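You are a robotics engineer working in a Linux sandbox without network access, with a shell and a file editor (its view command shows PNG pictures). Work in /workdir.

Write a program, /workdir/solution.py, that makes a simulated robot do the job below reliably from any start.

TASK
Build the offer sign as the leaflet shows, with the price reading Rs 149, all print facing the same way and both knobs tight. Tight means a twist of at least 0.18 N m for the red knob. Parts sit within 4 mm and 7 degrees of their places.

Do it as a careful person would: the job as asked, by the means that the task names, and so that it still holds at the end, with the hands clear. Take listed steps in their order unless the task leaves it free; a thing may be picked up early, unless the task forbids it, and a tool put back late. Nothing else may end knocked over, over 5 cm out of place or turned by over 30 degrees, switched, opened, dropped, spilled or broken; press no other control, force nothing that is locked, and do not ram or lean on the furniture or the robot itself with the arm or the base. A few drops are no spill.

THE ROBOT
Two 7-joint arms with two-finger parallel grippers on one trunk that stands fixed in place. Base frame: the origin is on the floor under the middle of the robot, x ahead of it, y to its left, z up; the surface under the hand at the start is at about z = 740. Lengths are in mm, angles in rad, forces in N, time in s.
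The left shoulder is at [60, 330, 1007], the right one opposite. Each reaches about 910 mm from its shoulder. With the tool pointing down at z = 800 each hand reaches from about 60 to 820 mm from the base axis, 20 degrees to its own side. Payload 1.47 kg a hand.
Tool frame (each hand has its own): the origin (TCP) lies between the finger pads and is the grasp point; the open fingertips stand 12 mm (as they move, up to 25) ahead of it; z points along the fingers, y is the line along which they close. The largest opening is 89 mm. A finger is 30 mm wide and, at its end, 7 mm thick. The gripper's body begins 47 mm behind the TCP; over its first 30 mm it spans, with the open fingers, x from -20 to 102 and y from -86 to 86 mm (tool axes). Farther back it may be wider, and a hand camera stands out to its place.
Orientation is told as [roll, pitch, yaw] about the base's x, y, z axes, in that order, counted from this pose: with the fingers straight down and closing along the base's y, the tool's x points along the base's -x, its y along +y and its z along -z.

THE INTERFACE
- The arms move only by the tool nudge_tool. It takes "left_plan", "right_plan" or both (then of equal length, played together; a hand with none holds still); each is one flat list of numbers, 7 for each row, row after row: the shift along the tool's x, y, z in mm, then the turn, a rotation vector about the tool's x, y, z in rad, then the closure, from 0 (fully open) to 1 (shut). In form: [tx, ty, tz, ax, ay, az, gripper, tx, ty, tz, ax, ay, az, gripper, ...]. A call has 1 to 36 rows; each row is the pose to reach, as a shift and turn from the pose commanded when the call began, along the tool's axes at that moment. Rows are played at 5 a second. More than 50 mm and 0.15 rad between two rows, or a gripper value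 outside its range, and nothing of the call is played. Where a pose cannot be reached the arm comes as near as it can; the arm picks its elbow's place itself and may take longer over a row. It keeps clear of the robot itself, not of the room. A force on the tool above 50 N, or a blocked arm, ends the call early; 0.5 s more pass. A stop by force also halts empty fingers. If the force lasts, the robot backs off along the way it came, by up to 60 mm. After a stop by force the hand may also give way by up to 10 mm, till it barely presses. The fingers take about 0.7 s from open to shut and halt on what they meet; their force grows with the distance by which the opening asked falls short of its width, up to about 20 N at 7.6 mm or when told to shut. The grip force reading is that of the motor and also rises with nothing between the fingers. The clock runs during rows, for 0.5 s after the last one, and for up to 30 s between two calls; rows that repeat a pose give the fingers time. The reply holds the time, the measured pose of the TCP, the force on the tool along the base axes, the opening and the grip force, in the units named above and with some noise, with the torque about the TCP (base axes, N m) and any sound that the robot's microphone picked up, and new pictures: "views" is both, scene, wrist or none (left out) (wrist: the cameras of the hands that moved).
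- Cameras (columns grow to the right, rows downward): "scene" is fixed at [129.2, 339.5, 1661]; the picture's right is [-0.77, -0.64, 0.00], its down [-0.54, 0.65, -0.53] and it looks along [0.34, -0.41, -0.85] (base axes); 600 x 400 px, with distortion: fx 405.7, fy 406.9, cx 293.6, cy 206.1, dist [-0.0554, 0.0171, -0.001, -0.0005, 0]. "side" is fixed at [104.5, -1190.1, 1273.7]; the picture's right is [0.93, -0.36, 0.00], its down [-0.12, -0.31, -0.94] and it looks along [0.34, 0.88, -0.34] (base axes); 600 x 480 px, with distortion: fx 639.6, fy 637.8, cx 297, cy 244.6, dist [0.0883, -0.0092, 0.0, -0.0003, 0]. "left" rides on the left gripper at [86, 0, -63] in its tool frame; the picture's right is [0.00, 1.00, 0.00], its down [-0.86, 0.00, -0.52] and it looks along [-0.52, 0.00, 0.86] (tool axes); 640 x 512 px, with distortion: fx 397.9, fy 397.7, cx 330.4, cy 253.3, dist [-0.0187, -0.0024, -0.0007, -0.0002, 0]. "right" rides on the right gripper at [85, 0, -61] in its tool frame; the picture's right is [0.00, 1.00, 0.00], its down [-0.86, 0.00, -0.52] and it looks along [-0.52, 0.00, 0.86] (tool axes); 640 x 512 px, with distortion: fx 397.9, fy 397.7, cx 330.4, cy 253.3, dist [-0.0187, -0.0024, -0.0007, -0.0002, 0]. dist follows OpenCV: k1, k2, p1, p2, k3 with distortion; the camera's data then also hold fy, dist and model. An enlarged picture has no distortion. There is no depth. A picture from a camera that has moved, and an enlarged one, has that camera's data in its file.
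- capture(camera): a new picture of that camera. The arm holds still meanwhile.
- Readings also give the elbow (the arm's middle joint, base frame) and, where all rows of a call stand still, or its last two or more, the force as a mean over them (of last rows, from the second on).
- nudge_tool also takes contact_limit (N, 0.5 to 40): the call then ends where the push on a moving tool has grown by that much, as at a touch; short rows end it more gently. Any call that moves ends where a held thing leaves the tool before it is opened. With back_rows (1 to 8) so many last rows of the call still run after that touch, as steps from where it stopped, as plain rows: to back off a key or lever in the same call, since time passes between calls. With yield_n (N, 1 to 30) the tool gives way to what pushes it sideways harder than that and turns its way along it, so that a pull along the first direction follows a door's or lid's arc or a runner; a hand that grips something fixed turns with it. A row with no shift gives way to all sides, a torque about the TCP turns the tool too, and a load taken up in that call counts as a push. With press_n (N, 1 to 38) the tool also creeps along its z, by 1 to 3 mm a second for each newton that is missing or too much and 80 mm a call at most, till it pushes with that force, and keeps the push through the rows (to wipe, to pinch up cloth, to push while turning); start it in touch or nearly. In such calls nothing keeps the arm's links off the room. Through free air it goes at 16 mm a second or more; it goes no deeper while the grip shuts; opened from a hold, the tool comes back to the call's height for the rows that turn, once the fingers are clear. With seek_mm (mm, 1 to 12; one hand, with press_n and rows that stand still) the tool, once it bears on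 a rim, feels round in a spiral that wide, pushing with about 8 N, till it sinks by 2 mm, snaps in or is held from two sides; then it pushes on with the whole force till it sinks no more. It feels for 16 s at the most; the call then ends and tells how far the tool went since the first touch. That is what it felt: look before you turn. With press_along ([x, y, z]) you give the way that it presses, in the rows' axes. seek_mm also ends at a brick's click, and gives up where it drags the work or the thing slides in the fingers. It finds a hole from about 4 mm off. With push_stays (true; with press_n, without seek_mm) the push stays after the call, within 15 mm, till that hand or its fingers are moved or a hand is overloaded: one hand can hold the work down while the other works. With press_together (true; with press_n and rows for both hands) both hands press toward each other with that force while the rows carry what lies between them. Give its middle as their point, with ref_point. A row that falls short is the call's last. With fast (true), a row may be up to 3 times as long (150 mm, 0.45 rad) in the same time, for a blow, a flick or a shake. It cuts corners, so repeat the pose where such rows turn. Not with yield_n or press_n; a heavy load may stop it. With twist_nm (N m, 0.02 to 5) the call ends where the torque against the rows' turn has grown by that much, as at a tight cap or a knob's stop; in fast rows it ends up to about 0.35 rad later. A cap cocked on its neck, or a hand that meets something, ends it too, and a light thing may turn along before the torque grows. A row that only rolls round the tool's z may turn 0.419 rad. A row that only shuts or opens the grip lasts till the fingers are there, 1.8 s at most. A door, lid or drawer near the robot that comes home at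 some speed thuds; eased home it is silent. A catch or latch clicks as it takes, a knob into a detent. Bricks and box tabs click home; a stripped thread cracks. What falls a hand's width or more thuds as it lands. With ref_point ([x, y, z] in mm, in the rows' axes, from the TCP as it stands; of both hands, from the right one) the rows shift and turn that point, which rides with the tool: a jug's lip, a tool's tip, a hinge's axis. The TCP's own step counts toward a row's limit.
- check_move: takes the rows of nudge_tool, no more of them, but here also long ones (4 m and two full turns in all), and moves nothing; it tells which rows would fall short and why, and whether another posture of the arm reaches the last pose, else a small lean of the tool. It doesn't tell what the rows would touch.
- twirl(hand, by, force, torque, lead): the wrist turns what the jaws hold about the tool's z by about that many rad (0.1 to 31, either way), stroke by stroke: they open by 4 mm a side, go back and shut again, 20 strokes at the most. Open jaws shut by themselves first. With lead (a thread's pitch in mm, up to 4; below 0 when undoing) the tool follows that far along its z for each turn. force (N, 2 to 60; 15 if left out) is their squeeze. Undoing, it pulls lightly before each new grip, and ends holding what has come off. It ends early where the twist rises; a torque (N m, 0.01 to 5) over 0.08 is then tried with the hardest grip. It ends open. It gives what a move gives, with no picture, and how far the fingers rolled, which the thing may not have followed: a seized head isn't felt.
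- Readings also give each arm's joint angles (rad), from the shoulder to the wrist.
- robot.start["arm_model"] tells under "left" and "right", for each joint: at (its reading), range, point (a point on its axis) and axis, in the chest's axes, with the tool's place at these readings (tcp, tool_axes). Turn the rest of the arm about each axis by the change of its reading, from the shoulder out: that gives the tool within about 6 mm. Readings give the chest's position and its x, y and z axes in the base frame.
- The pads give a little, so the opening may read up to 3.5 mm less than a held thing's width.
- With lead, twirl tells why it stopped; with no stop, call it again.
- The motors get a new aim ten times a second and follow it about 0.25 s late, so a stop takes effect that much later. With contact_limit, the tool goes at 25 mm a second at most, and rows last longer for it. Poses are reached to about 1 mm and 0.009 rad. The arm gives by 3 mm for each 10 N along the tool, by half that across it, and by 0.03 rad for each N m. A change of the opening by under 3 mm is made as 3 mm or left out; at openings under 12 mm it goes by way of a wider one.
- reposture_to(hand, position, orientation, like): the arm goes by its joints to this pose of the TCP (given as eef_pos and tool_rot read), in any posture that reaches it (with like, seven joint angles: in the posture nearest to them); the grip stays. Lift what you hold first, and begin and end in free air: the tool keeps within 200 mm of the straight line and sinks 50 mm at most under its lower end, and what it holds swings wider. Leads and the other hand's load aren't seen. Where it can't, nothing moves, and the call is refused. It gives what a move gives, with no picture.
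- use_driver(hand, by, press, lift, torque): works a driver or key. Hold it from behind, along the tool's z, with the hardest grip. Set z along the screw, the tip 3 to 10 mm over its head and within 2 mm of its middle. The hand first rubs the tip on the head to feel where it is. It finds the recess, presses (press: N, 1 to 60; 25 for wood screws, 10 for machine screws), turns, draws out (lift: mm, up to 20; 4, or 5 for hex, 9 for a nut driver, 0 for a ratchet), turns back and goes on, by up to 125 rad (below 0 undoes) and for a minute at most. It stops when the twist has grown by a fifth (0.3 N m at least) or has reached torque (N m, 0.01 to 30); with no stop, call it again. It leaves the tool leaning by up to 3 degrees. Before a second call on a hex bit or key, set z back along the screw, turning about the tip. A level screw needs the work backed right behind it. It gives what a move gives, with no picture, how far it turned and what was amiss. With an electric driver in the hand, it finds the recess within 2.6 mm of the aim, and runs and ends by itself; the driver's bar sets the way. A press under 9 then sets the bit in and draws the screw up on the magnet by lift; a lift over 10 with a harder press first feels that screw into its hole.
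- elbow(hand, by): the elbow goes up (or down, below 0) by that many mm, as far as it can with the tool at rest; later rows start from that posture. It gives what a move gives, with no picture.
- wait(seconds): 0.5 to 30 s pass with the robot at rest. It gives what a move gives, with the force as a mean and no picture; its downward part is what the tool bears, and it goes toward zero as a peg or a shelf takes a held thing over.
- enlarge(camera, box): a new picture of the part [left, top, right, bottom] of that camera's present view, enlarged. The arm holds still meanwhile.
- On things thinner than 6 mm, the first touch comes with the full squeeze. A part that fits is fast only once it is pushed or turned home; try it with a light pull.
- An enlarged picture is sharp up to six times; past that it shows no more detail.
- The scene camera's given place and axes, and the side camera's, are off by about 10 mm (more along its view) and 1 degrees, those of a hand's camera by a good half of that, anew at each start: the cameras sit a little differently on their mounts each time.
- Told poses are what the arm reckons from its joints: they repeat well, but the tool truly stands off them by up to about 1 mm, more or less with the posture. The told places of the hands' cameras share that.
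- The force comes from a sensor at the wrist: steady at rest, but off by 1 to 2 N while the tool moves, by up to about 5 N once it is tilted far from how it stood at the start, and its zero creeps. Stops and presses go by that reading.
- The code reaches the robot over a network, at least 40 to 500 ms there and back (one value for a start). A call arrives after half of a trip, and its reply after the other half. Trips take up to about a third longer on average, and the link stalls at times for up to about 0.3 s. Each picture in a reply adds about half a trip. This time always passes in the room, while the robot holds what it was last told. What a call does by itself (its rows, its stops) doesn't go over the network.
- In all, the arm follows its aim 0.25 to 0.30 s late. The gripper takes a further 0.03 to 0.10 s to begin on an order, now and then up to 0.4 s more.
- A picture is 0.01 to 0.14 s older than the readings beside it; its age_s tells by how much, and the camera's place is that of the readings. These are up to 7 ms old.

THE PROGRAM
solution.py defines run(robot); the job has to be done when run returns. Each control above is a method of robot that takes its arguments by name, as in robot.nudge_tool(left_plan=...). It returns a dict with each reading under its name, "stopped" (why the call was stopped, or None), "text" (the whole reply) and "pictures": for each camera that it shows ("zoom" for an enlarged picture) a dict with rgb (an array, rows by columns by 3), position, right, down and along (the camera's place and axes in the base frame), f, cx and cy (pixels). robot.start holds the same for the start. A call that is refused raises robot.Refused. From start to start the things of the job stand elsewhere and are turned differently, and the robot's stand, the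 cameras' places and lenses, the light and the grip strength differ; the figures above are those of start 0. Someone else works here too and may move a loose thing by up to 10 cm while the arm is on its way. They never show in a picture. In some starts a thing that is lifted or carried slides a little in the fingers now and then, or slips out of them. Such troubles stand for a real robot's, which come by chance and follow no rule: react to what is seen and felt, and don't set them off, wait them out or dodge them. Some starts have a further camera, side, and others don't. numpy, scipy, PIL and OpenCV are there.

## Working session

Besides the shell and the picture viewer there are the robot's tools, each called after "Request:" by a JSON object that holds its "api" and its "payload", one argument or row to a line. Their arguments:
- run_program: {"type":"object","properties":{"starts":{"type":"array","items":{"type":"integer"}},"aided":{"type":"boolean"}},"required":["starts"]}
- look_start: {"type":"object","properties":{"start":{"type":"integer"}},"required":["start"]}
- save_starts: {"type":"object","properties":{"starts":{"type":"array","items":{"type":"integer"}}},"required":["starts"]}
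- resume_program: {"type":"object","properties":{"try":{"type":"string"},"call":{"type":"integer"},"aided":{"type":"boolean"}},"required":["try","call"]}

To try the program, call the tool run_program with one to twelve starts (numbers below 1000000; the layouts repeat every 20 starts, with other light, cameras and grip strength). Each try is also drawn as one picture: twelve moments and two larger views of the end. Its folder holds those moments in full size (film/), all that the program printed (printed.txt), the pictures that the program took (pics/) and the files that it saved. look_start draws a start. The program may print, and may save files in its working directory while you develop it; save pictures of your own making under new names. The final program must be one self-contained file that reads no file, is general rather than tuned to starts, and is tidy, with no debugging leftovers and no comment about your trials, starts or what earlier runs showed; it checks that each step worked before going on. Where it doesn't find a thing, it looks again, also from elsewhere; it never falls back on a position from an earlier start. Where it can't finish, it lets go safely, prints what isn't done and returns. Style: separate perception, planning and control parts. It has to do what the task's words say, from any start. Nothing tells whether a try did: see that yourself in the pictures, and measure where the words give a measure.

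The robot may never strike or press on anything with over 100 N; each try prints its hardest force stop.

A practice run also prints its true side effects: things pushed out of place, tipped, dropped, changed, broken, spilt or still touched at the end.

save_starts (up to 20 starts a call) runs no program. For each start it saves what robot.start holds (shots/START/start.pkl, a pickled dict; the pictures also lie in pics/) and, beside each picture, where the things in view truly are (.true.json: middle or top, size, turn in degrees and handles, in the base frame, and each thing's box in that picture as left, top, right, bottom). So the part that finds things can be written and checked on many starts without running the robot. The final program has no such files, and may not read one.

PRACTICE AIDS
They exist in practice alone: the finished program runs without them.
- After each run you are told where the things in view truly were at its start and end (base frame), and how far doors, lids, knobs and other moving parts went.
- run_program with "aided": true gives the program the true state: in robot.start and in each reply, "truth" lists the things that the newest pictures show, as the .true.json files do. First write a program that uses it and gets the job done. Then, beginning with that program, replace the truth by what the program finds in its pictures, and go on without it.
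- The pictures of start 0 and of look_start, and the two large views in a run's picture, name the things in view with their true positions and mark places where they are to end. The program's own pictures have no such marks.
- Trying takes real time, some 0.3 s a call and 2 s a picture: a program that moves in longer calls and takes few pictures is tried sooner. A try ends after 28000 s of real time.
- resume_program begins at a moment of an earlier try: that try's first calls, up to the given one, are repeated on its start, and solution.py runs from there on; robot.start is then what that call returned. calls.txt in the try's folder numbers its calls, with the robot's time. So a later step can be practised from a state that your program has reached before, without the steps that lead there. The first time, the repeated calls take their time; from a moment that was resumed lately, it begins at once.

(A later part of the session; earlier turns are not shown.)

```bash
cd /workdir; cat src/d_find.py
```

```text
from c_vision import *

# =============================================================================
# Perception: the foot, and the cameras' places on the hands
# =============================================================================


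def level(T, height=TABLE):
    """The upright pose at T's place and heading."""
    return pose((*T[:2, 3], height), turn(EZ, heading(T[:3, 0])))


def foot_sightings(view, others=()):
    """Fits of the foot to one picture, wherever it shows a yellow label on a dark plate."""
    dark, found = tone_slice([view], "dark", TABLE + PLATE_TOP), []
    for place, yaw in rectangles(tone_slice([view], "yellow", TABLE + PLATE_TOP), 131, 19, 0.25, 4):
        for angle in (yaw, yaw + 180):
            T = pose((*place, TABLE), turn(EZ, angle)) @ pose((0, -LABEL_Y, 0))
            plate = apply(T, np.mgrid[-100:101:20, -15:41:14, 0:1].reshape(3, -1).T)
            if map_values(dark, plate).mean() > 0.45:
                body = Body("foot", T)
                result = fit(body, [view], spread(body.centred, (6, 6, 12), (1, 1, 3)), others)
                if result.support > 0.6 and abs(result.pose[2, 3] - TABLE) < 25 and lean(result.pose) < 4:
                    found.append((view, result))
    return found


def agreeing(sightings):
    """The best-supported group of sightings that put the foot in one place."""
    groups = [[other for other in sightings if np.all(np.less(gap(other[1].pose, one.pose), (32, 6)))]
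              for _, one in sightings]
    return max(groups, key=lambda group: sum(result.support ** 4 for _, result in group), default=[])


def jaw_sighting(views):
    """A fit of the open fingers, which stay sharp in the mean of one camera's pictures."""
    view = copy.copy(views[0])
    view.image, view.screens = np.mean([other.image for other in views], axis=0), []
    return view, fit(Body("jaws", view.tool), [view], spread(view.tool, 5, 0.5), rounds=(1.0, 0.6, 0.25))


def calibrate(camera, sightings, views):
    """Works out how a camera really sits on its hand, from sightings of the foot and of its own fingers.

    Returns the foot's pose, or None if the views disagree.
    """
    def record(view, result):
        frame = spread(result.pose, 1, np.degrees(1))
        doubt = np.linalg.inv(frame.T @ result.information @ frame + np.diag([1e-3] * 3 + [100] * 3))
        doubt += np.diag([0.3] * 3 + [0.001] * 3) ** 2
        return view, inverse(view.pose) @ result.pose, np.linalg.cholesky(np.linalg.inv(doubt)).T

    def miss(x, anchor, view, seen, weight):
        return weight @ difference(inverse(anchor) @ view.told @ stepped(np.eye(4), x[:6]) @ seen, np.eye(4))

    def misfit(x):
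        return np.concatenate([*(miss(x, stepped(guess, x[6:]), *entry) for entry in records),
                               *(miss(x, entry[0].tool, *entry) for entry in jaws),
                               x / ([10] * 3 + [0.02] * 3 + [50, 50, 1, 0.002, 0.002, 0.2])])

    records = [record(*sighting) for sighting in sightings]
    jaws = [record(view, result) for view, result in [jaw_sighting(views)] if result.shares[0] > 0.85]
    while len(records) >= 3:
        guess = level(records[-1][0].told @ records[-1][1])
        x = least_squares(misfit, np.zeros(12), loss="soft_l1", f_scale=2, x_scale=([1] * 3 + [0.003] * 3) * 2).x
        misses = np.linalg.norm(misfit(x).reshape(-1, 6), axis=1)[:len(records)]
        if misses.max() < 6:
            camera.error = stepped(np.eye(4), x[:6])
            return level(stepped(guess, x[6:]))
        del records[misses.argmax()]
    return None


# =============================================================================
# Perception: finding loose parts
# =============================================================================

LONG_PARTS = "price rail", "top rail", "poster"
ROLLS = [turn(EX, angle) for angle in (0, 40, -40, 90, -90, 180)]
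UPENDED = pose((0, 0, 76), turn(EY, 180))
FLAT = [turn(EZ, way) @ turn(EX, 90 - rise) for way in (90, -90) for rise in (0, 30)]
# For each kind: the tone, height, length and width of what shows from above, and the attitudes that show so.
OUTLINES = {
    "price rail": [("red", 16, 226, 26, ROLLS)],
    "top rail": [("black", 16, 226, 26, ROLLS + [turn(EX, 116), turn(EX, -116)])],
    "knob": [("red", 16, 25, 25, [np.eye(3), turn(EX, 180)]),
             ("red", 22, 26, 14, [turn(EX, 90), turn(EX, -90)])],
    "block": [("white", 65, 38, 20, [np.eye(3), turn(EX, 180)]),
              ("white", 20, 58, 38, FLAT),
              ("white", 37, 58, 20, [turn(EY, angle) for angle in (90, -90, 45, -45)])],
    "post": [("white", 58, 20, 20, [turn(EZ, yaw) for yaw in (0, 30, 60)]),
             ("white", 14, 140, 12, [turn(EY, 93), turn(EY, -93)])],
    "poster": [("yellow", 45, 150, 14, [np.eye(3), turn(EZ, 180)])],
}


def resting(shape, rotation, place, floor):
    """The pose in which a shape with this attitude has its middle over the place and rests on the floor."""
    middle = rotation @ shape.middle
    return pose((*(place[:2] - middle[:2]), floor - (shape.corners @ rotation[2]).min()), rotation)


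def best_views(body, views, others, count):
    """The views that show most of a body, and largest."""
    points, merits = apply(body.pose, body.shape.core), []
    for view in views:
        inside = view.project(points)[1] & (body.kind != "poster" or faces(view, body.pose))
        share = (inside & ~view.hides(points, others, body)).mean() if inside.any() else 0
        merits.append((share > 0.3) * share ** 2 / np.linalg.norm(body.middle - view.pose[:3, 3]))
    return [views[k] for k in np.argsort(merits)[::-1][:count] if merits[k] > 0]


def overlaps(body, other):
    """Whether a body's core reaches into another. The poster is so thin that what leans on it may seem to cut it."""
    depth = -distance(apply(inverse(other.pose) @ body.pose, body.shape.core), other.shape.boxes)
    return depth > (4 if "poster" in (body.kind, other.kind) and body.kind != other.kind else 0)


def rests(body, others, table):
    """Whether a body is neither sunk into what is under it nor afloat over that; on its head it needs a flat floor."""
    spots = apply(body.pose, body.shape.skin)
    on_tray = map_values(table.raised, spots) > 0
    tops = [other.top - TABLE for other in others
            if other.bottom < body.bottom and map_values(footprint(other), spots).any()]
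    highest = min(max([24 * on_tray.any(), *tops]), 9 if body.pose[2, 2] < -0.9 else np.inf)
    return (6 * (on_tray.all() and body.kind != "poster") - 4 < body.bottom - TABLE < highest + 6
            and not any(overlaps(body, other) for other in others if other.kind == "foot"))


def best_guess(guesses, views, others, table):
    """Fits each guess roughly and the better ones closely, and returns the best that rests on something."""
    def merit(pair):
        return pair[0].evidence + 4 * pair[0].pose[2, 2]

    kind = guesses[0].kind
    views = max((best_views(guess, views, others, 4) for guess in guesses[:2]), key=len)
    if len(views) < 2:
        return None
    turns = np.array((12, 4, 4) if "rail" in kind else (3, 1, 5) if kind == "poster" else (10, 10, 10))
    for shifts, share, rounds, keep in ((5, 1, (1.0,), 3), (2, 0.4, (1.0, 0.35), 1)):
        fits = [(fit(guess, views, spread(guess.centred, shifts, share * turns), others, rounds), guess.shape)
                for guess in guesses]
        guesses = [Body(kind, result.pose, shape, views, result.support)
                   for result, shape in sorted(fits, key=merit, reverse=True)]
        guesses = [guess for guess in guesses if guess.support > 0.3 and rests(guess, others, table)][:keep]
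        if guesses and kind == "block":
            poses = [guesses[0].pose, guesses[0].pose @ UPENDED]
            guesses += [Body(kind, max(poses, key=lambda T: T[2, 2]), SHAPES[text]) for text in ("1", "Rs")]
            guesses += [Body(kind, poses[1], guesses[0].shape)] * (keep > 1)
    if guesses and kind in LONG_PARTS:
        shunt(guesses[0], views, others)
    return guesses[0] if guesses else None


def detect(kind, views, others, table, floor):
    """All parts of a kind that the views show on a floor apart from the other bodies, the surest first."""
    found = []
    for tone, height, length, width, attitudes in OUTLINES[kind]:
        known, overhead = [*others, *sure(found)], [other for other in others if other.bottom > floor + height]
        plane = tone_slice(views, tone, floor + height, overhead, 1.5) * table.open
        for other in known:
            if other.bottom < floor + height < other.top + 12 and other.kind != "foot":
                plane *= 1 - cv2.dilate(footprint(other), disc(3))
        for place, yaw in rectangles(plane, length, width, 0.25, 10):
            guesses = [Body(kind, resting(SHAPES[kind], turn(EZ, yaw) @ attitude, place, floor + lift))
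                       for attitude in attitudes
                       for lift in ((2, 14) if "rail" in kind and attitude[2, 2] == 1 else (5,))]
            found += filter(None, [best_guess(guesses, views, known, table)])
    kept = []
    for body in sorted(found, key=lambda body: -body.support):
        if not any(overlaps(body, other) or overlaps(other, body) for other in [*others, *kept]):
            kept.append(body)
    return kept


def sure(bodies):
    return [body for body in bodies if body.support > 0.7]


# =============================================================================
# Perception: print
# =============================================================================


def face_picture(body, view, others, xs, y, zs):
    """A body's front as a view shows it, or None if it is hidden, far off or seen too obliquely."""
    x, z = np.meshgrid(xs, zs)
    points = apply(body.pose, np.stack([x, np.full(x.shape, y), z], axis=-1))
    eye = apply(inverse(body.pose), view.pose[:3, 3]) - (0, y, zs.mean())
    pixels, inside = view.project(points)
    if (-eye[1] / (eye @ eye) < 1 / 1000 or not inside.all()
            or view.hides(points[2:-2:3, 2:-2:3].reshape(-1, 3), others, body).mean() > 0.22):
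        return None
    return sample(view.image, pixels)


def glyph(text):
    """A block's face at one pixel to the mm."""
    half = BLOCK_WIDTHS[text] // 2 - 2
    canvas = np.ones((53 * 4, (2 * half + 1) * 4), np.float32)
    for stroke in STROKES[text]:
        cv2.polylines(canvas, [(np.array(stroke) + (half, -12)) * 4 + 2], False, 0, 14 if text == "Rs" else 21)
    return cv2.GaussianBlur(cv2.resize(canvas, None, fx=0.25, fy=0.25, interpolation=cv2.INTER_AREA), (0, 0), 1.2)


def likeness(face, text):
    matches = cv2.matchTemplate(face, glyph(text), cv2.TM_CCOEFF_NORMED)
    return matches[:, matches.shape[1] // 2 - 4:][:, :9].max()


def read_block(body, views, others):
    """What a block's front says: a text, "" if it is blank, or None if no view tells.

    A block whose print proves to stand on its head is turned over in the mind.
    """
    scores = []
    for view in views:
        face = face_picture(body, view, others, np.arange(-24.0, 25), -10, np.arange(9.0, 68))
        if face is not None:
            grey = np.ascontiguousarray(face[..., 1])
            ink = 1 - np.percentile(grey[15:50, 12:37], 6) / np.median(grey[15:50, 12:37].max(axis=0))
            scores.append([[(ink > 0.2) * likeness(picture, text) for picture in (grey, cv2.flip(grey, -1))]
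                           for text in STROKES])
    if not scores:
        return None
    both_ways = np.array(max(scores, key=np.max))
    best = both_ways.max(axis=1)
    second, first = np.argsort(best)[-2:]
    if best[first] > 0.68 and best[first] > best[second] + 0.04:
        if both_ways[first, 1] > both_ways[first, 0] + 0.06:
            body.pose = body.pose @ UPENDED
        return list(STROKES)[first]
    return "" if best[first] < 0.45 else None


def read_rail(body, views, others):
    """The rail's name if stars show on its front, "" if that is plain, or None if no view tells."""
    strengths = []
    for view in views:
        face = face_picture(body, view, others, np.arange(-75.0, 76), -13, np.arange(3.0, 13))
        if face is not None and np.median(tone_map(face, view.camera.table_colour, "red")) > 0.5:
            line = gaussian_filter1d(chroma(face)[0][2:-2].mean(axis=0), 2)
            strengths.append(np.median(line[STARS + 75] - (line[STARS + 63] + line[STARS + 87]) / 2))
    return None if not strengths else "price rail" if max(strengths) > 0.08 else ""


# =============================================================================
# Perception: the table and what else stands on it
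# =============================================================================


def disc(radius):
    return cv2.getStructuringElement(cv2.MORPH_ELLIPSE, (2 * int(radius / CELL) + 1,) * 2)


def footprint(body):
    """The map cells under a body."""
    mask = np.zeros(GRID.shape[:2], np.uint8)
    cells = (apply(body.pose, body.shape.corners)[:, :2] - GRID[0, 0]) / CELL + 0.5
    return cv2.fillConvexPoly(mask, cv2.convexHull(cells[:, ::-1].astype(np.int32)), 1)


def patches(mask, least):
    """The outlines of a mask's patches that cover at least so many square mm."""
    outlines = cv2.findContours(mask.astype(np.uint8), cv2.RETR_EXTERNAL, cv2.CHAIN_APPROX_SIMPLE)[0]
    return [outline for outline in outlines if cv2.contourArea(outline) * CELL ** 2 > least]


class Table:
    """Maps of the table: where it is bare, where parts may lie, its trays, and the clutter on it."""

    def __init__(self, views, foot):
        plain, wood = tone_slice(views, "table", TABLE), tone_slice(views, "wood", TABLE + 10)
        cores = patches(cv2.morphologyEx(np.uint8(plain > 0.25), cv2.MORPH_OPEN, disc(12)), 1e4)
        top = cv2.fillConvexPoly(np.zeros(plain.shape, np.uint8), cv2.convexHull(np.vstack(cores)), 1)
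        self.bare = top & (cv2.dilate(footprint(foot), disc(8)) | (plain > 0.04))
        self.trays = []
        for outline in patches(cv2.morphologyEx(np.uint8(wood > 0.16), cv2.MORPH_OPEN, disc(3)) & top, 1.5e4):
            (column, row), (length, width), angle = cv2.minAreaRect(outline)
            place = pose((*(GRID[0, 0] + CELL * np.array([row, column])), TABLE), turn(EZ, 90 - angle))
            self.trays.append(Body("tray", place, tray_shape(CELL * length, CELL * width)))
        self.raised = sum(map(footprint, self.trays), np.zeros_like(top))
        seen = sum(layer(view, view.clear(), TABLE) for view in views) > 0.5
        clutter = np.maximum.accumulate(top, axis=0) & seen & (self.bare + self.raised == 0)
        clutter = cv2.morphologyEx(cv2.morphologyEx(clutter, cv2.MORPH_CLOSE, disc(6)), cv2.MORPH_OPEN, disc(30))
        self.open = top & (cv2.dilate(clutter, disc(25)) == 0)
        clouds = []
        for height in np.arange(TABLE + 20, TABLE + 340, 20):
            clutter &= cv2.morphologyEx(np.uint8(tone_slice(views, "table", height) < 0.04), cv2.MORPH_CLOSE, disc(20))
            clouds.append(np.pad(GRID[::5, ::5][clutter[::5, ::5] > 0], ((0, 0), (0, 1)), constant_values=height))
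        self.clutter = np.vstack(clouds)

    def tray_under(self, part):
        trays = (tray for tray in self.trays if map_values(cv2.dilate(footprint(tray), disc(15)), part.middle))
        return next(trays, None) if part.bottom > TABLE + 2.5 else None


# =============================================================================
# Perception: what is known of the scene
# =============================================================================

# How many parts of each kind there are, and how well pictures must bear one out.
KIT = {"price rail": (1, 0.6), "top rail": (1, 0.6), "poster": (1, 0.6), "block": (6, 0.42), "post": (2, 0.55),
       "knob": (2, 0.55)}
# A part that has fallen may also lie on the foot, across other parts, or on top of the sign.
FLOORS = TABLE + np.array([0, 12, 26, 138, 164])


def family(kind):
    return "block" if kind in BLOCK_WIDTHS else kind


class Scene:
    """The table, the foot with the parts that are fitted to it, and the loose parts."""

    def __init__(self):
        self.table = self.foot = None
        self.fitted, self.loose = [], []
        self.counted = False

    def bodies(self, *apart_from):
        return [body for body in (self.foot, *self.fitted, *self.loose) if body and body not in apart_from]

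    def obstacles(self, *apart_from):
        """Points of all that a hand has to keep off. Until the parts are found, a post may stand anywhere."""
        clouds = [] if self.counted else [lattice((200, -650, TABLE + 165), (900, 650, TABLE + 165), 25)]
        if self.table:
            bodies = [body for body in self.table.trays + self.bodies() if body not in apart_from]
            clouds += [self.table.clutter] + [apply(body.pose, body.shape.skin) for body in bodies]
        return np.vstack(clouds)

    def room(self, *apart_from):
        """A map of the distance to the nearest thing or edge on the table."""
        taken = sum(map(footprint, self.bodies(*apart_from)), self.table.raised)
        return CELL * cv2.distanceTransform(self.table.bare & (taken == 0), cv2.DIST_L2, 5)

    def move_sign(self, foot):
        for body in self.fitted:
            body.pose = foot @ inverse(self.foot.pose) @ body.pose
        self.foot.pose = foot

    def move_tray(self, tray, shift):
        for body in [*(part for part in self.loose if self.table.tray_under(part) is tray), tray]:
            body.pose, body.views = shifted(body.pose, shift), []
        self.table.raised |= footprint(tray)

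    def follow_sign(self, views, wider=4):
        """Updates the foot's pose from new views, and tells whether they show it."""
        result = follow(self.foot, views, self.bodies(), self.foot.centred, (2, 2, 0.3), (0.1, 0.1, 1), wider)
        if result.support > 0.5:
            self.move_sign(level(result.pose))
        return result.support > 0.5

    def follow_part(self, part, views):
        """Updates a loose part's pose from views of which the last is new, and tells whether that shows it.

        If the older views disagree, the part is taken to have slid a little on what it lies on.
        """
        if part.kind in LONG_PARTS and len(views) > 1:
            shunt(part, views, self.bodies())
        result = follow(part, views, self.bodies(), part.centred, 1.5, (2, 1, 1) if "rail" in part.kind else 2, 3)
        if result.shares[-1] < 0.7:
            slid = follow(part, views[-1:], self.bodies(), pose(part.middle), (2, 2, 0.5), (0.5, 0.5, 2), 3)
            if slid.shares[0] > max(0.6, result.shares[-1] + 0.15):
                result, views = slid, views[-1:]
        telling = views if part.kind == "poster" else views[-1:]
        seen = result.shares[-1] > 0.45 and colour_match(part, result.pose, telling, self.bodies()) > 0.45
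        if seen:
            part.pose, part.views, part.support = result.pose, views, result.support
        return seen

    def is_gone(self, part, views, least=2):
        """Whether at least so many views would show a part well, and don't."""
        others = self.bodies()
        clear = best_views(part, views, others, 3)
        return len(clear) >= least and fit(part, clear, spread(part.centred, 1.5, 1.5), others, (1.0,)).support < 0.36

    def is_lacking(self, part, views):
        """Whether a fitted part has left its place. A block stands in the shade, but hides its red pocket."""
        if family(part.kind) != "block":
            return self.is_gone(part, views, 1)
        pocket = apply(part.pose, lattice((-12, -6, 11.5), (12, 6, 11.5), 3))
        reds = np.concatenate([view.tones_at("red", pocket, self.bodies(), part) for view in views])
        return reds.sum() > 0.6 * len(reds) + 5

    def missing(self, kind):
        return KIT[family(kind)][0] - sum(family(body.kind) == family(kind) for body in self.bodies())

    def take_stock(self, views):
        """Forgets the loose parts that the views show to be gone, and looks in them for the missing ones."""
        self.loose = [part for part in self.loose if not self.is_gone(part, views)]
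        for floor, (kind, (_, least)) in itertools.product(FLOORS if self.counted else [TABLE], KIT.items()):
            if self.missing(kind) > 0:
                for part in detect(kind, views, self.bodies(), self.table, floor)[:self.missing(kind)]:
                    if part.support > (least if floor == TABLE else 0.6):
                        part.read = kind not in ("block", "price rail")
                        self.loose.append(part)
        self.counted = True

    def study(self, part, views):
        """Tells from the views which side of a block or the price rail is its front, and what a block says.

        A part of which only the back shows is turned round in the mind, and stays unread.
        """
        others = self.bodies(part)
        if part.kind == "block":
            better = best_guess([part], views, others, self.table)
            if better:
                part.pose, part.shape, part.views = better.pose, better.shape, better.views
        sides = [Body(part.kind, part.pose @ way, part.shape) for way in (np.eye(4), HALF_TURN)]
        prints = [(read_block if part.kind == "block" else read_rail)(side, views, others) for side in sides]
        if prints[1] and not prints[0] or prints == ["", None]:
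            sides, prints = sides[::-1], prints[::-1]
        part.pose = sides[0].pose
        if prints[0] and not prints[1]:
            part.kind, part.shape, part.read = prints[0], SHAPES[prints[0]], True
            part.pose = fit(part, part.views, spread(part.centred, 1.5, 1.5), others, (1.0,)).pose
        return prints
```

```bash
cd /workdir; cat src/f_control.py; sed -n 1,260p src/g_job.py
```

```text
from e_plan import *

# =============================================================================
# Control: one arm
# =============================================================================


class Setback(Exception):
    """A step didn't go as planned."""


class Arm:
    """One arm with its gripper and camera, and the part that it holds."""

    def __init__(self, robot, hand, readings):
        self.robot, self.hand, self.readings = robot, hand, readings
        self.side = 1 if hand == "left" else -1
        shoulder = np.array(readings["arm_model"][hand]["point"][0]) @ np.array(readings["chest axes"])
        self.reach = Reach(readings["chest position"] + shoulder)
        self.camera = Camera(readings["pictures"][hand], self.tool)
        self.aim, self.closure = self.tool, 0.0
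        self.load = self.grip = self.width = self.release = None

    def reading(self, name):
        return np.array(self.readings[f"{self.hand}_{name}"])

    @property
    def tool(self):
        rotation = Rotation.from_euler("xyz", self.reading("tool_rot")).as_matrix()
        return pose(self.reading("eef_pos"), rotation @ TOOL_DOWN)

    @property
    def opening(self):
        return float(np.clip(self.reading("gripper_width"), 0, OPEN))

    @property
    def empty(self):
        return self.opening < 0.3

    @property
    def firm(self):
        """Whether the fingers still hold the part by the faces on which they closed."""
        return abs(self.opening - self.width) < 3

    @property
    def pads(self):
        """A frame between the pads, with y along their closing and z as nearly downward as can be."""
        tool = self.tool @ pose((0, 0, fingertip(self.opening) - 12))
        return pose(tool[:3, 3], np.c_[np.cross(tool[:3, 1], approach(tool)), tool[:3, 1], approach(tool)])

    @property
    def twist(self):
        return 180 + self.side * np.degrees(self.reading("joint angles")[6])

    @property
    def cargo(self):
        return self.load and (self.load.shape, self.grip)

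    @property
    def grasp(self):
        return Grasp(inverse(self.grip), inverse(self.grip), self.opening, self.release)

    def call(self, control, **arguments):
        try:
            reply = getattr(self.robot, control)(**arguments)
        except self.robot.Refused as refusal:
            raise Setback(f"{control} was refused: {refusal}") from refusal
        self.readings.update(reply)
        return reply

    def play(self, poses, closures=None, **options):
        """Plays poses as rows, and returns why the arm stopped early, or None."""
        closures = closures or [self.closure] * len(poses)
        for first in range(0, len(poses), 18):
            batch = list(zip(poses, closures))[first:first + 18]
            rows = [np.r_[difference(inverse(self.aim) @ T, np.eye(4)), closure] for T, closure in batch]
            reply = self.call("nudge_tool", **{f"{self.hand}_plan": np.ravel(rows).tolist()}, **options)
            self.aim, self.closure = batch[-1]
            short = "out of reach" in reply["text"] and np.any(np.greater(gap(self.tool, self.aim), (3, 1.5)))
            stopped = reply["stopped"] or ("out of reach" if short else None)
            if stopped:
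                self.aim = self.tool
            if self.load:
                self.load.pose = self.tool @ self.grip
                if "left the tool" in (stopped or ""):
                    raise Setback(f"the {self.load.kind} has slipped out")
            if stopped:
                return stopped
        return None

    def line(self, goal, step=ROW_SHIFT, **options):
        return self.play([*between(self.aim, goal, step), goal], **options)

    def glide(self, poses):
        """Plays poses through free air, and learns how the arm comes to rest off its aim."""
        stopped = self.play(poses)
        if stopped == "out of reach" and self.contortion > 1.5 and self.aim[2, 3] > TABLE + 200:
            self.unwind()
        if stopped:
            raise Setback(f"the {self.hand} arm stopped: {stopped}")
        self.aim = stepped(self.aim, 0.4 * difference(self.tool, self.aim))

    def shift_to(self, goal, step=ROW_SHIFT):
        self.glide([*between(self.aim, goal, step), goal])

    def travel(self, goal, obstacles, opening=None):
        """Goes to a pose by a clear route; empty fingers take the opening on the way."""
        if self.load or opening is None:
            opening = self.opening
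        poses = route(self.reach, self.aim, self.twist, goal, max(opening, self.opening), obstacles, self.cargo)
        if poses is None:
            raise Setback(f"there is no clear way for the {self.hand} hand")
        if not self.load:
            self.closure = 1 - opening / OPEN
        self.glide(poses or [goal])

    def set_fingers(self, opening):
        self.play([self.aim], [1 - opening / OPEN])

    def hold(self, part, grip, release):
        self.load, self.grip, self.width, self.release = part, grip, self.opening, release

    def let_go(self, opening=None):
        self.load = None
        self.set_fingers(opening or self.release)

    def wrench(self):
        """The mean force and torque on the resting tool."""
        self.call("wait", seconds=0.5)
        return np.r_[self.reading("wrist_force"), self.reading("wrist_torque")]

    def look(self):
        self.call("wait", seconds=0.5)
        picture = self.call("capture", camera=self.hand)["pictures"][self.hand]
        return View(picture, self.camera, self.tool, self.opening, self.load)

    def raise_elbow(self):
        self.call("elbow", hand=self.hand, by=150)
        self.aim = self.tool

    @property
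    def plain_joints(self):
        """Roughly, the joint angles of the plain elbow-up posture at the present pose."""
        swing, roll = self.side * np.radians([-heading(self.reach.wrist(self.tool)), self.reach.twist(self.tool) - 180])
        return np.array([swing, 0, 0, self.reading("joint angles")[3], 0, 1.4, np.clip(roll, -2.8, 2.8)])

    @property
    def contortion(self):
        return np.abs(self.reading("joint angles") - self.plain_joints)[[0, 2, 4]].max()

    def unwind(self):
        try:
            self.call("reposture_to", hand=self.hand, position=self.reading("eef_pos").tolist(),
                      orientation=self.reading("tool_rot").tolist(), like=self.plain_joints.tolist())
        except Setback:
            self.raise_elbow()
        self.aim = self.tool
from f_control import *

# =============================================================================
# Control: the job
# =============================================================================

# The leaflet's steps: the part, what it is fitted to, and where.
STEPS = [
    *(("post", "foot", (x, 0, PLATE_TOP)) for x in (-SPAN, SPAN)),
    ("price rail", "foot", (0, 0, COLLAR_TOP)),
    *((text, "price rail", (x, 0, 6)) for text, x in POCKETS.items()),
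    ("top rail", "foot", (0, 0, SHOULDER)),
    *(("knob", "top rail", (x, 0, STUD_TOP - SHOULDER - 4.8)) for x in (-SPAN, SPAN)),
    ("poster", "top rail", (0, 0, RAIL_TOP - SHOULDER)),
]
# Where to try a part on its hole, in units of the hole's capture.
PECKS = [np.zeros(3)] + [radius * turn(EZ, angle) @ EY for radius, angles in (
    (1, (0, 180, 60, 240, 120, 300)), (1.9, (90, 270, 30, 210, 150, 330, 0, 180))) for angle in angles]


class Unfinished(Exception):
    """The job can't go on."""


# Besides plain setbacks, pictures that show nothing of use can upset the sums.
TROUBLES = Setback, ValueError, LookupError, cv2.error


class Job:
    """Builds the sign, with one arm at work and the other out of the way."""

    def __init__(self, robot):
        readings = dict(robot.start)
        self.arms = {hand: Arm(robot, hand, readings) for hand in ("left", "right")}
        self.arm = self.arms["left"]
        self.scene = Scene()
        self.spurned, self.pulled = [], []

    # ----- arms

    def park(self, arm):
        """Takes a hand aside; one that holds something stays over the table."""
        place = (540, 300 * arm.side, 1120) if arm.load else (330, 480 * arm.side, 1080)
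        arm.travel(pose(place, tool_axes(90 * arm.side)), self.scene.obstacles())
        if arm.contortion > 0.6:
            arm.unwind()

    def use(self, arm):
        """Makes an arm the working one. An arm whose joints are winding toward their ends starts afresh."""
        if arm is not self.arm or arm.contortion > 1.5:
            self.park(self.arm)
        self.arm = arm

    def nearer_arm(self, place):
        return self.arms["left" if place[1] > 0 else "right"]

    def back_off(self, by=STANDOFF):
        self.arm.shift_to(self.arm.reach.drawn_in(standoff(self.arm.aim, by)), 25)

    # ----- looking

    def look_at(self, target, yaw, elevation, distance_to, leeway=75):
        """A list of the one view that comes nearest to the wish; empty if there is no place to look from."""
        arm, obstacles = self.arm, self.scene.obstacles()
        T = viewpoint(arm.reach, np.array(target, float), yaw, elevation, distance_to, obstacles, arm.cargo, leeway)
        if T is None:
            return []
        arm.travel(T, obstacles, OPEN)
        return [arm.look()]

    def look_round(self, target, distance_to, elevation=62, aside=60):
        """Views of a place from both sides."""
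        bearing = heading(target - self.arm.reach.shoulder)
        yaws = bearing + np.array([aside, -aside] if self.arm.twist < 180 else [-aside, aside])
        return [view for yaw in yaws for view in self.look_at(target, yaw, elevation, distance_to, 30)]

    def sweep(self, ahead):
        """Views of the whole table from both hands."""
        views = []
        for arm in sorted(self.arms.values(), key=lambda arm: arm is not self.arm):
            self.use(arm)
            own = []
            for aside, yaw, distance_to in ((140, 15, 500), (320, 50, 440), (300, 305, 440)):
                own += self.look_at((ahead, aside * arm.side, TABLE), yaw * arm.side, 62, distance_to)
            if arm.camera.table_colour is None:
                arm.camera.table_colour = table_colour(own)
            views += own
        return views

    def survey(self):
        """Finds the foot, calibrates both cameras on it, and finds the parts."""
        scene, views = self.scene, []
        for arm in self.arms.values():
            arm.raise_elbow()
        self.park(self.arms["right"])
        for ahead in (590, 470, 700, 590):
            views = views[-12:] + self.sweep(ahead)
            sightings = agreeing([sighting for view in views[-6:] for sighting in foot_sightings(view)])
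            if not sightings:
                continue
            scene.foot = Body("foot", level(max(sightings, key=lambda sighting: sighting[1].support)[1].pose))
            scene.table = Table(views, scene.foot)
            for arm in sorted(self.arms.values(), key=lambda arm: arm is not self.arm):
                self.use(arm)
                close = [view for yaw, elevation in ((275, 70), (20, 55), (75, 75))
                         for view in self.look_at(scene.foot.middle, yaw * arm.side, elevation, 320)]
                own = [sighting for sighting in sightings if sighting[0].camera is arm.camera]
                own += [found for view in close for found in foot_sightings(view)]
                taken = [view for view in views + close if view.camera is arm.camera]
                foot = calibrate(arm.camera, agreeing(own), taken)
                if foot is None:
                    break
                scene.foot.pose, views = foot, views + close
            else:
                scene.table = Table(views, scene.foot)
                scene.take_stock(views)
                return
        raise Unfinished("the foot isn't to be found")

    def find_sign(self):
        """Measures the foot anew, wherever it has got to."""
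        scene = self.scene
        for distance_to in (330, 440, 520):
            views = self.look_round(scene.foot.middle, distance_to)
            if views and scene.follow_sign(views, 6):
                return
            sightings = agreeing([sighting for view in views for sighting in foot_sightings(view)])
            if sightings:
                scene.move_sign(level(sightings[-1][1].pose))
        raise Unfinished("the foot isn't to be found")

    def search(self, place, kind, rounds=3):
        """Takes stock round a place, and from more sides for as long as a part of the kind is missing."""
        views = []
        self.use(self.nearer_arm(place))
        for way in ((400, 62, 60), (370, 70, 125), (350, 55, 90))[:rounds]:
            views += self.look_round(np.array([*place[:2], TABLE + 20]), *way)
            if len(views) > 1:
                self.scene.take_stock(views)
                if self.scene.missing(kind) < 1:
                    break

    def read(self, part):
        """Looks at a block or the price rail until its front is known."""
        scene, views = self.scene, list(part.views)
        self.use(self.nearer_arm(part.middle))
        bearing = heading(part.middle - self.arm.reach.shoulder)
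        if part.pose[:3, 1] @ (turn(EZ, bearing) @ EX - 2 * EZ) < 0:
            part.pose = part.pose @ HALF_TURN
        prints = scene.study(part, views)
        for aside in (0, 20, -20):
            inward = part.pose[:3, 1]
            if part.read or inward[2] > 0.6:
                break
            yaw = heading(inward) + aside if inward[2] > -0.6 else bearing + 60 * self.arm.side + 3 * aside
            fresh = self.look_at(part.middle, yaw, 45 if inward[2] > -0.6 else 65, 280, 45)
            views += fresh
            prints = scene.study(part, views)
            if prints == [None, None] and not part.read:
                part.pose = part.pose @ HALF_TURN
            for other in scene.loose:
                if fresh and other.kind == "block" and not other.read and other is not part:
                    scene.study(other, other.views + fresh)
        if not part.read and prints != [None, ""] and part.pose[2, 2] > -0.5:
            scene.loose.remove(part)
        part.read = True

    def find(self, kind):
        """Loose parts of a kind, or else blocks that may be it; looks further afield until there is one."""
        scene = self.scene
        places = [scene.foot.middle + (0, aside, 0) for aside in (-280, 280, 0)]
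        places += [(x, y) for x in (450, 700) for y in (-130, -400, 130, 400)]
        for place in [None, *places]:
            if place is not None:
                self.search(place, kind, 2)
            for part in sorted(scene.loose, key=lambda part: part.middle[0]):
                if family(part.kind) == family(kind) and not part.read and all(
                        other.kind != kind or not other.read for other in scene.loose):
                    self.read(part)
            for wanted in (kind, family(kind)):
                parts = [part for part in scene.loose if part.kind == wanted and part.read]
                if parts:
                    return parts
        raise Unfinished(f"the {kind} isn't to be found")

    def lose(self, part):
        """Looks for a part that isn't where it was thought to be."""
        if part in self.scene.loose:
            self.scene.loose.remove(part)
        self.search(part.middle, part.kind)

    # ----- drawing things near

    def draw_foot_near(self):
        """Slides the foot over the table until both hands reach both of its sockets."""
        scene, reaches = self.scene, {hand: arm.reach for hand, arm in self.arms.items()}
        for _ in range(4):
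            if workable(scene.foot.pose, reaches.values(), scene.table.clutter, 682):
                return
            plan = plan_drag(scene.foot.pose, reaches, scene.room(scene.foot), scene.obstacles(scene.foot),
                             scene.table.clutter)
            if plan is None:
                return
            hand, grasp, poses = plan
            self.use(self.arms[hand])
            arm = self.arm
            arm.travel(standoff(poses[0] @ grasp.tool), scene.obstacles(), grasp.opening)
            if scene.follow_sign([arm.look()]) and gap(scene.foot.pose, poses[0])[0] < 8:
                tools = [scene.foot.pose @ inverse(poses[0]) @ T @ grasp.tool for T in poses]
                arm.shift_to(standoff(tools[0]))
                if not arm.line(tools[0], contact_limit=6):
                    arm.set_fingers(0)
                    if abs(arm.opening - grasp.width) < 4:
                        arm.play(tools[1:], contact_limit=22)
                        scene.move_sign(level(arm.tool @ inverse(grasp.tool)))
                    arm.set_fingers(grasp.opening)
                self.back_off()
            self.find_sign()

    def draw_tray_near(self, part):
        """Pulls the tray of a part that lies too far off a little nearer, once at most; tells whether it tried."""
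        scene, arm = self.scene, self.nearer_arm(part.middle)
        tray, far = scene.table.tray_under(part), np.linalg.norm((part.middle - arm.reach.shoulder)[:2]) > 690
        plan = far and tray and tray not in self.pulled and plan_pull(arm.reach, tray, scene.obstacles(tray))
        if not plan:
            return False
        tool, shift = plan
        self.use(arm)
        arm.travel(standoff(tool), scene.obstacles(), 36)
        if not arm.line(tool, contact_limit=5):
            arm.set_fingers(0)
            if not arm.empty:
                self.pulled.append(tray)
                arm.line(shifted(tool, shift), 10, contact_limit=10)
                scene.move_tray(tray, difference(arm.tool, tool)[:3] * (1, 1, 0))
            arm.set_fingers(36)
        self.back_off()
        return True

    def slide_out(self, part):
        """Slides a part that has come to lie too far off, or hemmed in, toward where it can be grasped."""
        self.use(self.nearer_arm(part.middle))
        arm, scene, views = self.arm, self.scene, self.look_round(part.middle, 320)
        if views and scene.follow_part(part, views) and part.support > 0.6 and not scene.table.tray_under(part):
            plan = plan_slide(arm.reach, part, scene.table, scene.obstacles(part))
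            if plan:
                tool, shift = plan
                arm.travel(standoff(tool), scene.obstacles(), 0)
                if not arm.line(tool, contact_limit=3) or gap(arm.tool, tool)[0] < 8:
                    arm.line(shifted(arm.aim, shift), 10, contact_limit=10)
                self.back_off()

    # ----- picking and setting down

    def line_up(self, part, grasp):
        """Brings the open fingers over a part, looks at it from there, and returns the pose in which to grasp it."""
        arm, scene = self.arm, self.scene
        views = [view for view in part.views if view.camera is arm.camera][-3:]
        if part.kind == "poster":
            # The hand sees it edge-on, and wouldn't notice if its tray had moved along it.
```

```bash
cd /workdir; sed -n 260,649p src/g_job.py
```

```text
            # The hand sees it edge-on, and wouldn't notice if its tray had moved along it.
            views = self.look_at(part.middle, heading(part.pose[:3, 1]), 50, 280, 60)
        for _ in range(3):
            expected = grasp_pose(part, grasp)
            if len(views) < 2:
                views = views + self.look_at(part.middle, attitude(expected)[1] + 70, 55, 260, 135)
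            arm.travel(standoff(expected), scene.obstacles(), grasp.opening)
            if not scene.follow_part(part, views + [arm.look()]):
                self.lose(part)
                raise Setback(f"the {part.kind} has moved")
            views, tool = part.views[:-1], grasp_pose(part, grasp)
            if np.all(np.less(gap(tool, expected), (5, 5))):
                break
        arm.play([*between(arm.aim, standoff(tool)), standoff(tool)])
        return tool

    def pick(self, part, grasp):
        """Grasps and lifts a part. A grasp that fails stays on the list of those not to be tried again."""
        arm, scene = self.arm, self.scene
        self.spurned.append(grasp_pose(part, grasp))
        tool = self.spurned[-1] = self.line_up(part, grasp)
        rest = arm.wrench()
        if arm.line(tool, contact_limit=6) and gap(arm.tool, tool)[0] > 4:
            raise Setback(f"the fingers met something at the {part.kind}")
        if (arm.wrench() - rest)[2] > 2:
            arm.shift_to(raised(arm.tool, 0.5))
        arm.set_fingers(0)
        if arm.empty or not 0.6 * grasp.width - 3 < arm.opening < 1.2 * grasp.width + 3:
            arm.set_fingers(grasp.opening)
            self.back_off()
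            self.lose(part)
            raise Setback(f"the fingers didn't close on the {part.kind}")
        scene.loose.remove(part)
        grip = inverse(arm.tool) @ tool @ inverse(grasp.held)
        arm.hold(part, shifted(grip, (inverse(grasp.held)[1, 3] - grip[1, 3]) * EY), grasp.opening)
        low, obstacles = arm.aim, scene.obstacles()
        arm.shift_to(raised(low, 18), 4)
        if (rest - arm.wrench())[2] > (0.95 if part.kind == "poster" else 1.7):
            arm.line(low, 4, contact_limit=8)
            arm.let_go()
            scene.loose.append(part)
            raise Setback(f"the {part.kind} doesn't come free")
        self.spurned.pop()
        lifts = [height for height in range(34, 140, 15)
                 if clearance(raised(low, height), arm.opening, obstacles, arm.cargo) > 6]
        arm.shift_to(raised(low, min(lifts, default=34)), 15)
        self.check_grip(arm.look())

    def check_grip(self, view):
        """Updates how the held part sits in the fingers. The poster shows edge-on only."""
        arm = self.arm
        if arm.empty:
            raise Setback(f"the {arm.load.kind} has slipped out")
        if arm.load.kind != "poster":
            follow_held(arm.load, view, self.scene.bodies(), arm.pads)
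            arm.grip = inverse(arm.tool) @ arm.load.pose

    def set_down(self, goal):
        """Stands the held part on the bare table, as upright as it can, and if possible ready to go to its goal."""
        arm, scene, part = self.arm, self.scene, self.arm.load
        grasp, obstacles = arm.grasp, scene.obstacles()
        T = plan_set_down(arm.reach, part, grasp, goal, scene.room(), obstacles)
        if T is None:
            raise Unfinished(f"there is no room for the {part.kind}")
        arm.travel(raised(T, 45) @ grasp.held, obstacles)
        self.check_grip(arm.look())
        arm.shift_to(raised(T, 12 if arm.firm else 45) @ inverse(arm.grip))
        arm.line(T @ inverse(arm.grip), 4, contact_limit=4)
        arm.let_go(arm.opening + SLACK)
        arm.shift_to(standoff(arm.aim, 20), 5)
        self.back_off(40)
        scene.loose.append(part)
        part.pose, part.read = settled(part, part.pose), part.kind != "block"
        self.use(arm)
        views = self.look_round(part.middle, 280)
        if not (views and scene.follow_part(part, views) and part.support > 0.62
                and rests(part, scene.bodies(part), scene.table)):
            self.lose(part)

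    def take_anyhow(self, part):
        """Picks up a part that can't be fitted from where it lies."""
        obstacles, options = self.scene.obstacles(part), []
        for arm in self.arms.values():
            for cost, grasp in pick_options(arm.reach, part, self.untried(part, passing_grasps(part)), obstacles):
                rotation, drop = righted(part, grasp)
                options.append((cost - 12 * rotation[2, 2] + 0.3 * drop, arm, grasp))
        if not options:
            self.spurned.clear()
            self.slide_out(part)
            self.lose(part)
            raise Setback(f"the {part.kind} can't be grasped")
        _, arm, grasp = min(options, key=lambda option: option[0])
        self.use(arm)
        self.pick(part, grasp)

    def untried(self, part, grasps):
        return [grasp for grasp in grasps if grasp and not any(
            np.all(np.less(gap(grasp_pose(part, grasp), T), (8, 10))) for T in self.spurned)]

    # ----- fitting

    def sight(self, host):
        """Measures the sign and the held part from where the hand is, and tells whether the sign shows."""
        view, scene = self.arm.look(), self.scene
        self.check_grip(view)
        if not scene.follow_sign([view]):
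            return False
        if host is not scene.foot:
            result = follow(host, [view], scene.bodies(), host.centred, (1.0, 1.0, 0.2), (0.2, 0.1, 0.5), 2.5)
            if result.support > 0.45:
                host.pose = result.pose
        return True

    def missed_ends(self, push, host):
        """Which ends of the held part stand on something. For a rail, the point at which the push acts tells."""
        point = self.arm.tool[:3, 3] + 1000 * np.cross(EZ, push[3:]) / max(push[2], 1)
        along = (point - self.arm.load.middle) @ host.pose[:3, 0]
        return (along < 45, along > -45) if "rail" in self.arm.load.kind else (True, True)

    def square_up(self, goal):
        """Stands the poster on the ledge beside its slot; that levels it, and tells how far it has slid."""
        arm, ledge, clear = self.arm, goal @ pose((0, 9, 0)), HANDLING["poster"].clear
        above = raised(ledge, clear) @ inverse(arm.grip)
        arm.shift_to(raised(arm.aim, above[2, 3] - arm.aim[2, 3]))
        arm.shift_to(above)
        if arm.line(raised(above, -clear - 12), 4, contact_limit=6):
            arm.grip = inverse(arm.tool) @ raised(arm.load.pose, ledge[2, 3] - arm.load.bottom)
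        arm.shift_to(raised(ledge, clear) @ inverse(arm.grip))

    def insert(self, host, seat):
        """Tries the held part on its hole, seats it and lets go; tells whether it went in.

        Each end of the part that misses is tried at the next of the pecks.
        """
        arm, way = self.arm, HANDLING[self.arm.load.kind]
        tries = [0, 0]

        def tool_at(height):
            first, second = (PECKS[count] * way.capture for count in tries)
            nudge = pose((first + second) / 2, turn(EZ, np.degrees((second[1] - first[1]) / (2 * SPAN))))
            return raised(host.pose @ nudge @ seat, height) @ inverse(arm.grip)

        self.use(arm)
        arm.travel(tool_at(way.clear), self.scene.obstacles())
        if not self.sight(host):
            self.find_sign()
            arm.travel(tool_at(way.clear), self.scene.obstacles())
            self.sight(host)
        if way.clear > way.entry + 20:
            arm.shift_to(tool_at(way.clear))
            if arm.line(tool_at(way.entry + 10), contact_limit=5):
                if arm.load.kind != "poster":
                    return False
                self.square_up(host.pose @ seat)
            self.sight(host)
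        while arm.firm and max(tries) < len(PECKS):
            arm.shift_to(tool_at(way.entry + 6))
            rest = arm.wrench()
            blocked = arm.line(tool_at(way.entry - 4.2), 4, contact_limit=22)
            push, slide = arm.wrench() - rest, arm.tool[2, 3] - tool_at(way.entry)[2, 3]
            if slide > 2.5:
                arm.grip = inverse(arm.tool) @ raised(arm.load.pose, -slide)
            elif not blocked and push[2] < 1.8 and np.linalg.norm(push[3:]) < 0.2:
                if way.entry > 5:
                    arm.line(tool_at(0.3), 10, contact_limit=8)
                if arm.tool[2, 3] < tool_at(way.home)[2, 3]:
                    if way.skew:
                        arm.line(arm.aim @ arm.grip @ pose(rotation=turn(EZ, way.skew)) @ inverse(arm.grip))
                    arm.let_go()
                    return True
                push = np.r_[EZ, 0, 0, 0]
            missed = self.missed_ends(push, host)
            arm.line(raised(arm.aim, tool_at(way.entry + 10)[2, 3] - arm.aim[2, 3]), 10)
            tries = np.add(tries, missed)
            if arm.load.kind == "poster":
                self.square_up(host.pose @ seat)
            self.sight(host)
        return False

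    def confirm(self, part):
        """Checks from two sides that a part sits where it should; if not, it no longer counts as fitted."""
        arm, scene, way = self.arm, self.scene, HANDLING[part.kind]
        self.back_off(max(STANDOFF, way.clear if part.kind == "price rail" else 0))
        views, yaw = [arm.look()], attitude(arm.aim)[1] + (70 if arm.twist < 180 else -70)
        self.use(arm)
        views += self.look_at(part.middle, yaw, 52, 260, 135)
        scene.follow_sign(views)
        result = follow(part, views, scene.bodies(), part.centred, 1.5, (1.5, 1, 1) if "rail" in part.kind else 2)
        seen = Body(part.kind, result.pose, part.shape)
        if result.support > 0.4 and np.linalg.norm(seen.middle - part.middle) < 4 and lean(seen.pose) < 6:
            if "rail" in part.kind:
                part.pose = level(seen.pose, part.pose[2, 3])
            return True
        scene.fitted.remove(part)
        if result.support > 0.55:
            part.pose, part.views = result.pose, views
            scene.loose.append(part)
        else:
            self.lose(part)
        raise Setback(f"the {part.kind} isn't seated")

    def tighten(self, knob, rail):
        """Runs a knob down in quick strokes, and draws it tight in small steps."""
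        obstacles = self.scene.obstacles(knob, rail)
        plans = [(*plan_strokes(arm.reach, knob, rail, obstacles), arm) for arm in self.arms.values()]
        _, tool_at, arm = min(plans, key=lambda plan: plan[0] + 2 * (plan[2] is not self.arm))
        self.use(arm)

        def arc(end):
            start = wrap(heading(arm.aim[:3, 1]) - heading(tool_at(0)[:3, 1]))
            return [tool_at(angle) for angle in np.linspace(start, end, int(abs(end - start) / 8.2) + 2)[1:]]

        def torque():
            push = arm.wrench() - rest
            return push[5] + np.cross(arm.tool[:3, 3] - knob.middle, push[:3])[2] / 1000

        def take_hold():
            rows = [arm.aim, *arc(STROKE), tool_at(STROKE), tool_at(STROKE)]
            arm.play(rows, [1 - 34 / OPEN] * (len(rows) - 1) + [1.0])
            if not 22 < arm.opening < 31:
                raise Setback("the knob isn't between the fingers")

        def draw_tight():
            peak = 0
            for angle in np.arange(STROKE - 3, -STROKE - 1, -3):
                arm.play([tool_at(angle)])
                now = torque()
                peak = max(peak, now)
                if now > 0.27 or peak > 0.2 and now < peak - 0.03:
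                    break
            return peak

        arm.travel(raised(tool_at(0), 30), self.scene.obstacles(), 38)
        if arm.line(tool_at(0), contact_limit=6):
            raise Setback("the fingers met something at the knob")
        rest, snug, peaks = arm.wrench(), False, [0]
        for _ in range(45):
            take_hold()
            if snug:
                peaks.append(draw_tight())
                snug = peaks[-1] > 0.09
            else:
                snug = arm.play(arc(-STROKE), twist_nm=0.12) or torque() > 0.09
            if peaks[-1] > 0.27 or sum(peak > 0.2 for peak in peaks) > 1 or sum(peak > 0.15 for peak in peaks) > 3:
                break
        arm.set_fingers(36)
        self.back_off()
        if max(peaks) < 0.19:
            raise Setback("the knob doesn't tighten")
        knob.pose = pose((*knob.pose[:2, 3], TABLE + RAIL_TOP), knob.pose[:3, :3])

    def recover(self):
        """Gets the working hand clear after a setback."""
        arm = self.arm
        arm.call("wait", seconds=1)
        if not arm.load:
            arm.set_fingers(max(arm.opening, min(arm.opening + 12, 50)))
        with suppress(Setback):
            self.back_off(35)

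    def trace_slip(self, goal):
        """Opens the fingers from which a part has slipped, and looks for it. Over its seat, it may have dropped in."""
        part = self.arm.load
        self.arm.let_go()
        if np.linalg.norm((part.pose - goal)[:2, 3]) < 8:
            part.pose = goal
            self.scene.fitted.append(part)
        else:
            self.lose(part)

    def lacking(self):
        """Looks the sign over from both sides; returns the parts that have left it, or None if it doesn't show."""
        views = self.look_round(self.scene.foot.middle + 90 * EZ, 340, 42)
        if views and self.scene.follow_sign(views):
            return [part for part in self.scene.fitted if self.scene.is_lacking(part, views)]
        self.find_sign()
        return None

    def check_price(self):
        """Puts back any block that has been knocked out."""
        for part in self.lacking() or []:
            if part.kind in POCKETS:
                self.scene.fitted.remove(part)
        for step in STEPS:
            if step[0] in POCKETS and all(part.kind != step[0] for part in self.scene.fitted):
                self.persist(self.install, *step)

    def fetch(self, kind, goal):
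        """Picks up a part of a kind, if possible so that it can be seated at the goal."""
        parts, plans = self.find(kind), []
        for part, arm in itertools.product(parts, self.arms.values()):
            if part.kind == kind:
                cost, grasp = plan_fitting(arm.reach, part, self.untried(part, fitting_grasps(part)), goal,
                                           self.scene.obstacles(part))
                plans.append((cost + 0.5 * (arm is not self.nearer_arm(part.middle)), arm, part, grasp))
        _, arm, part, grasp = min(plans, key=lambda plan: plan[0], default=[None] * 4)
        if grasp:
            self.use(arm)
            self.pick(part, grasp)
        elif not self.draw_tray_near(parts[0]):
            self.take_anyhow(parts[0])

    def install(self, kind, host_kind, place):
        """One attempt at one of the leaflet's steps, from wherever the last attempt ended."""
        scene, seat = self.scene, pose(place)
        host = next(body for body in [scene.foot, *scene.fitted] if body.kind == host_kind)
        if self.arm.load and self.arm.empty:
            self.trace_slip(host.pose @ seat)
        for part in scene.fitted:
            if part.kind == kind and gap(part.pose, host.pose @ seat)[0] < 20:
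                return self.confirm(part)
        if not self.arm.load:
            if kind == "top rail":
                self.check_price()
            self.fetch(kind, host.pose @ seat)
        part = self.arm.load
        if not part:
            return False
        cost, yaw = plan_seating(self.arm.reach, part, self.arm.grasp, host.pose @ seat, scene.obstacles())
        if part.kind == kind and cost < np.inf and self.arm.firm:
            if self.insert(host, seat @ pose(rotation=turn(EZ, yaw))):
                part.pose = host.pose @ seat
                scene.fitted.append(part)
                return self.confirm(part)
            self.back_off(HANDLING[kind].clear)
        if kind != "poster":
            self.set_down(host.pose @ seat)
        return False

    def tighten_last(self):
        self.tighten(self.scene.fitted[-1], next(body for body in self.scene.fitted if body.kind == "top rail"))

    def inspect(self):
        lacking = self.lacking()
        if lacking:
            raise Unfinished(f"the sign lacks the {' and the '.join(part.kind for part in lacking)}")
        return lacking is not None

    def withdraw(self):
        """Puts down whatever is held, and takes the hand away."""
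        arm = self.arm
        if arm.empty:
            arm.load = None
        with suppress(*TROUBLES, Unfinished):
            if arm.load:
                self.recover()
                self.set_down(self.scene.foot.pose)
        with suppress(*TROUBLES):
            if arm.load:
                arm.line(raised(arm.aim, TABLE - arm.load.bottom), contact_limit=4)
                arm.let_go()
                self.back_off()
        with suppress(*TROUBLES, Unfinished):
            self.persist(self.park, self.arm)

    def persist(self, action, *arguments):
        """Repeats an action until it says that it is done."""
        reason, setback = "nothing came of it", False
        for _ in range(14):
            try:
                if setback:
                    self.recover()
                setback = False
                if action(*arguments) is not False:
                    return
            except TROUBLES as trouble:
                reason, setback = str(trouble), True
        raise Unfinished(reason)

    def build(self):
        """Does the job, and returns a report."""
        tasks = [("find the parts", self.survey), ("draw the foot near", self.draw_foot_near)]
        for step in STEPS:
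            tasks.append((f"fit the {step[0]}", self.install, *step))
            if step[0] == "knob":
                tasks.append(("tighten the knob", self.tighten_last))
        tasks.append(("check the sign", self.inspect))
        report = "The sign is built."
        for number, (_, *action) in enumerate(tasks):
            try:
                self.persist(*action)
            except Unfinished as reason:
                report = f"Stopped, as {reason}. Not done: {', '.join(task[0] for task in tasks[number:])}."
                break
        self.withdraw()
        return report


def run(robot):
    print(Job(robot).build())
```

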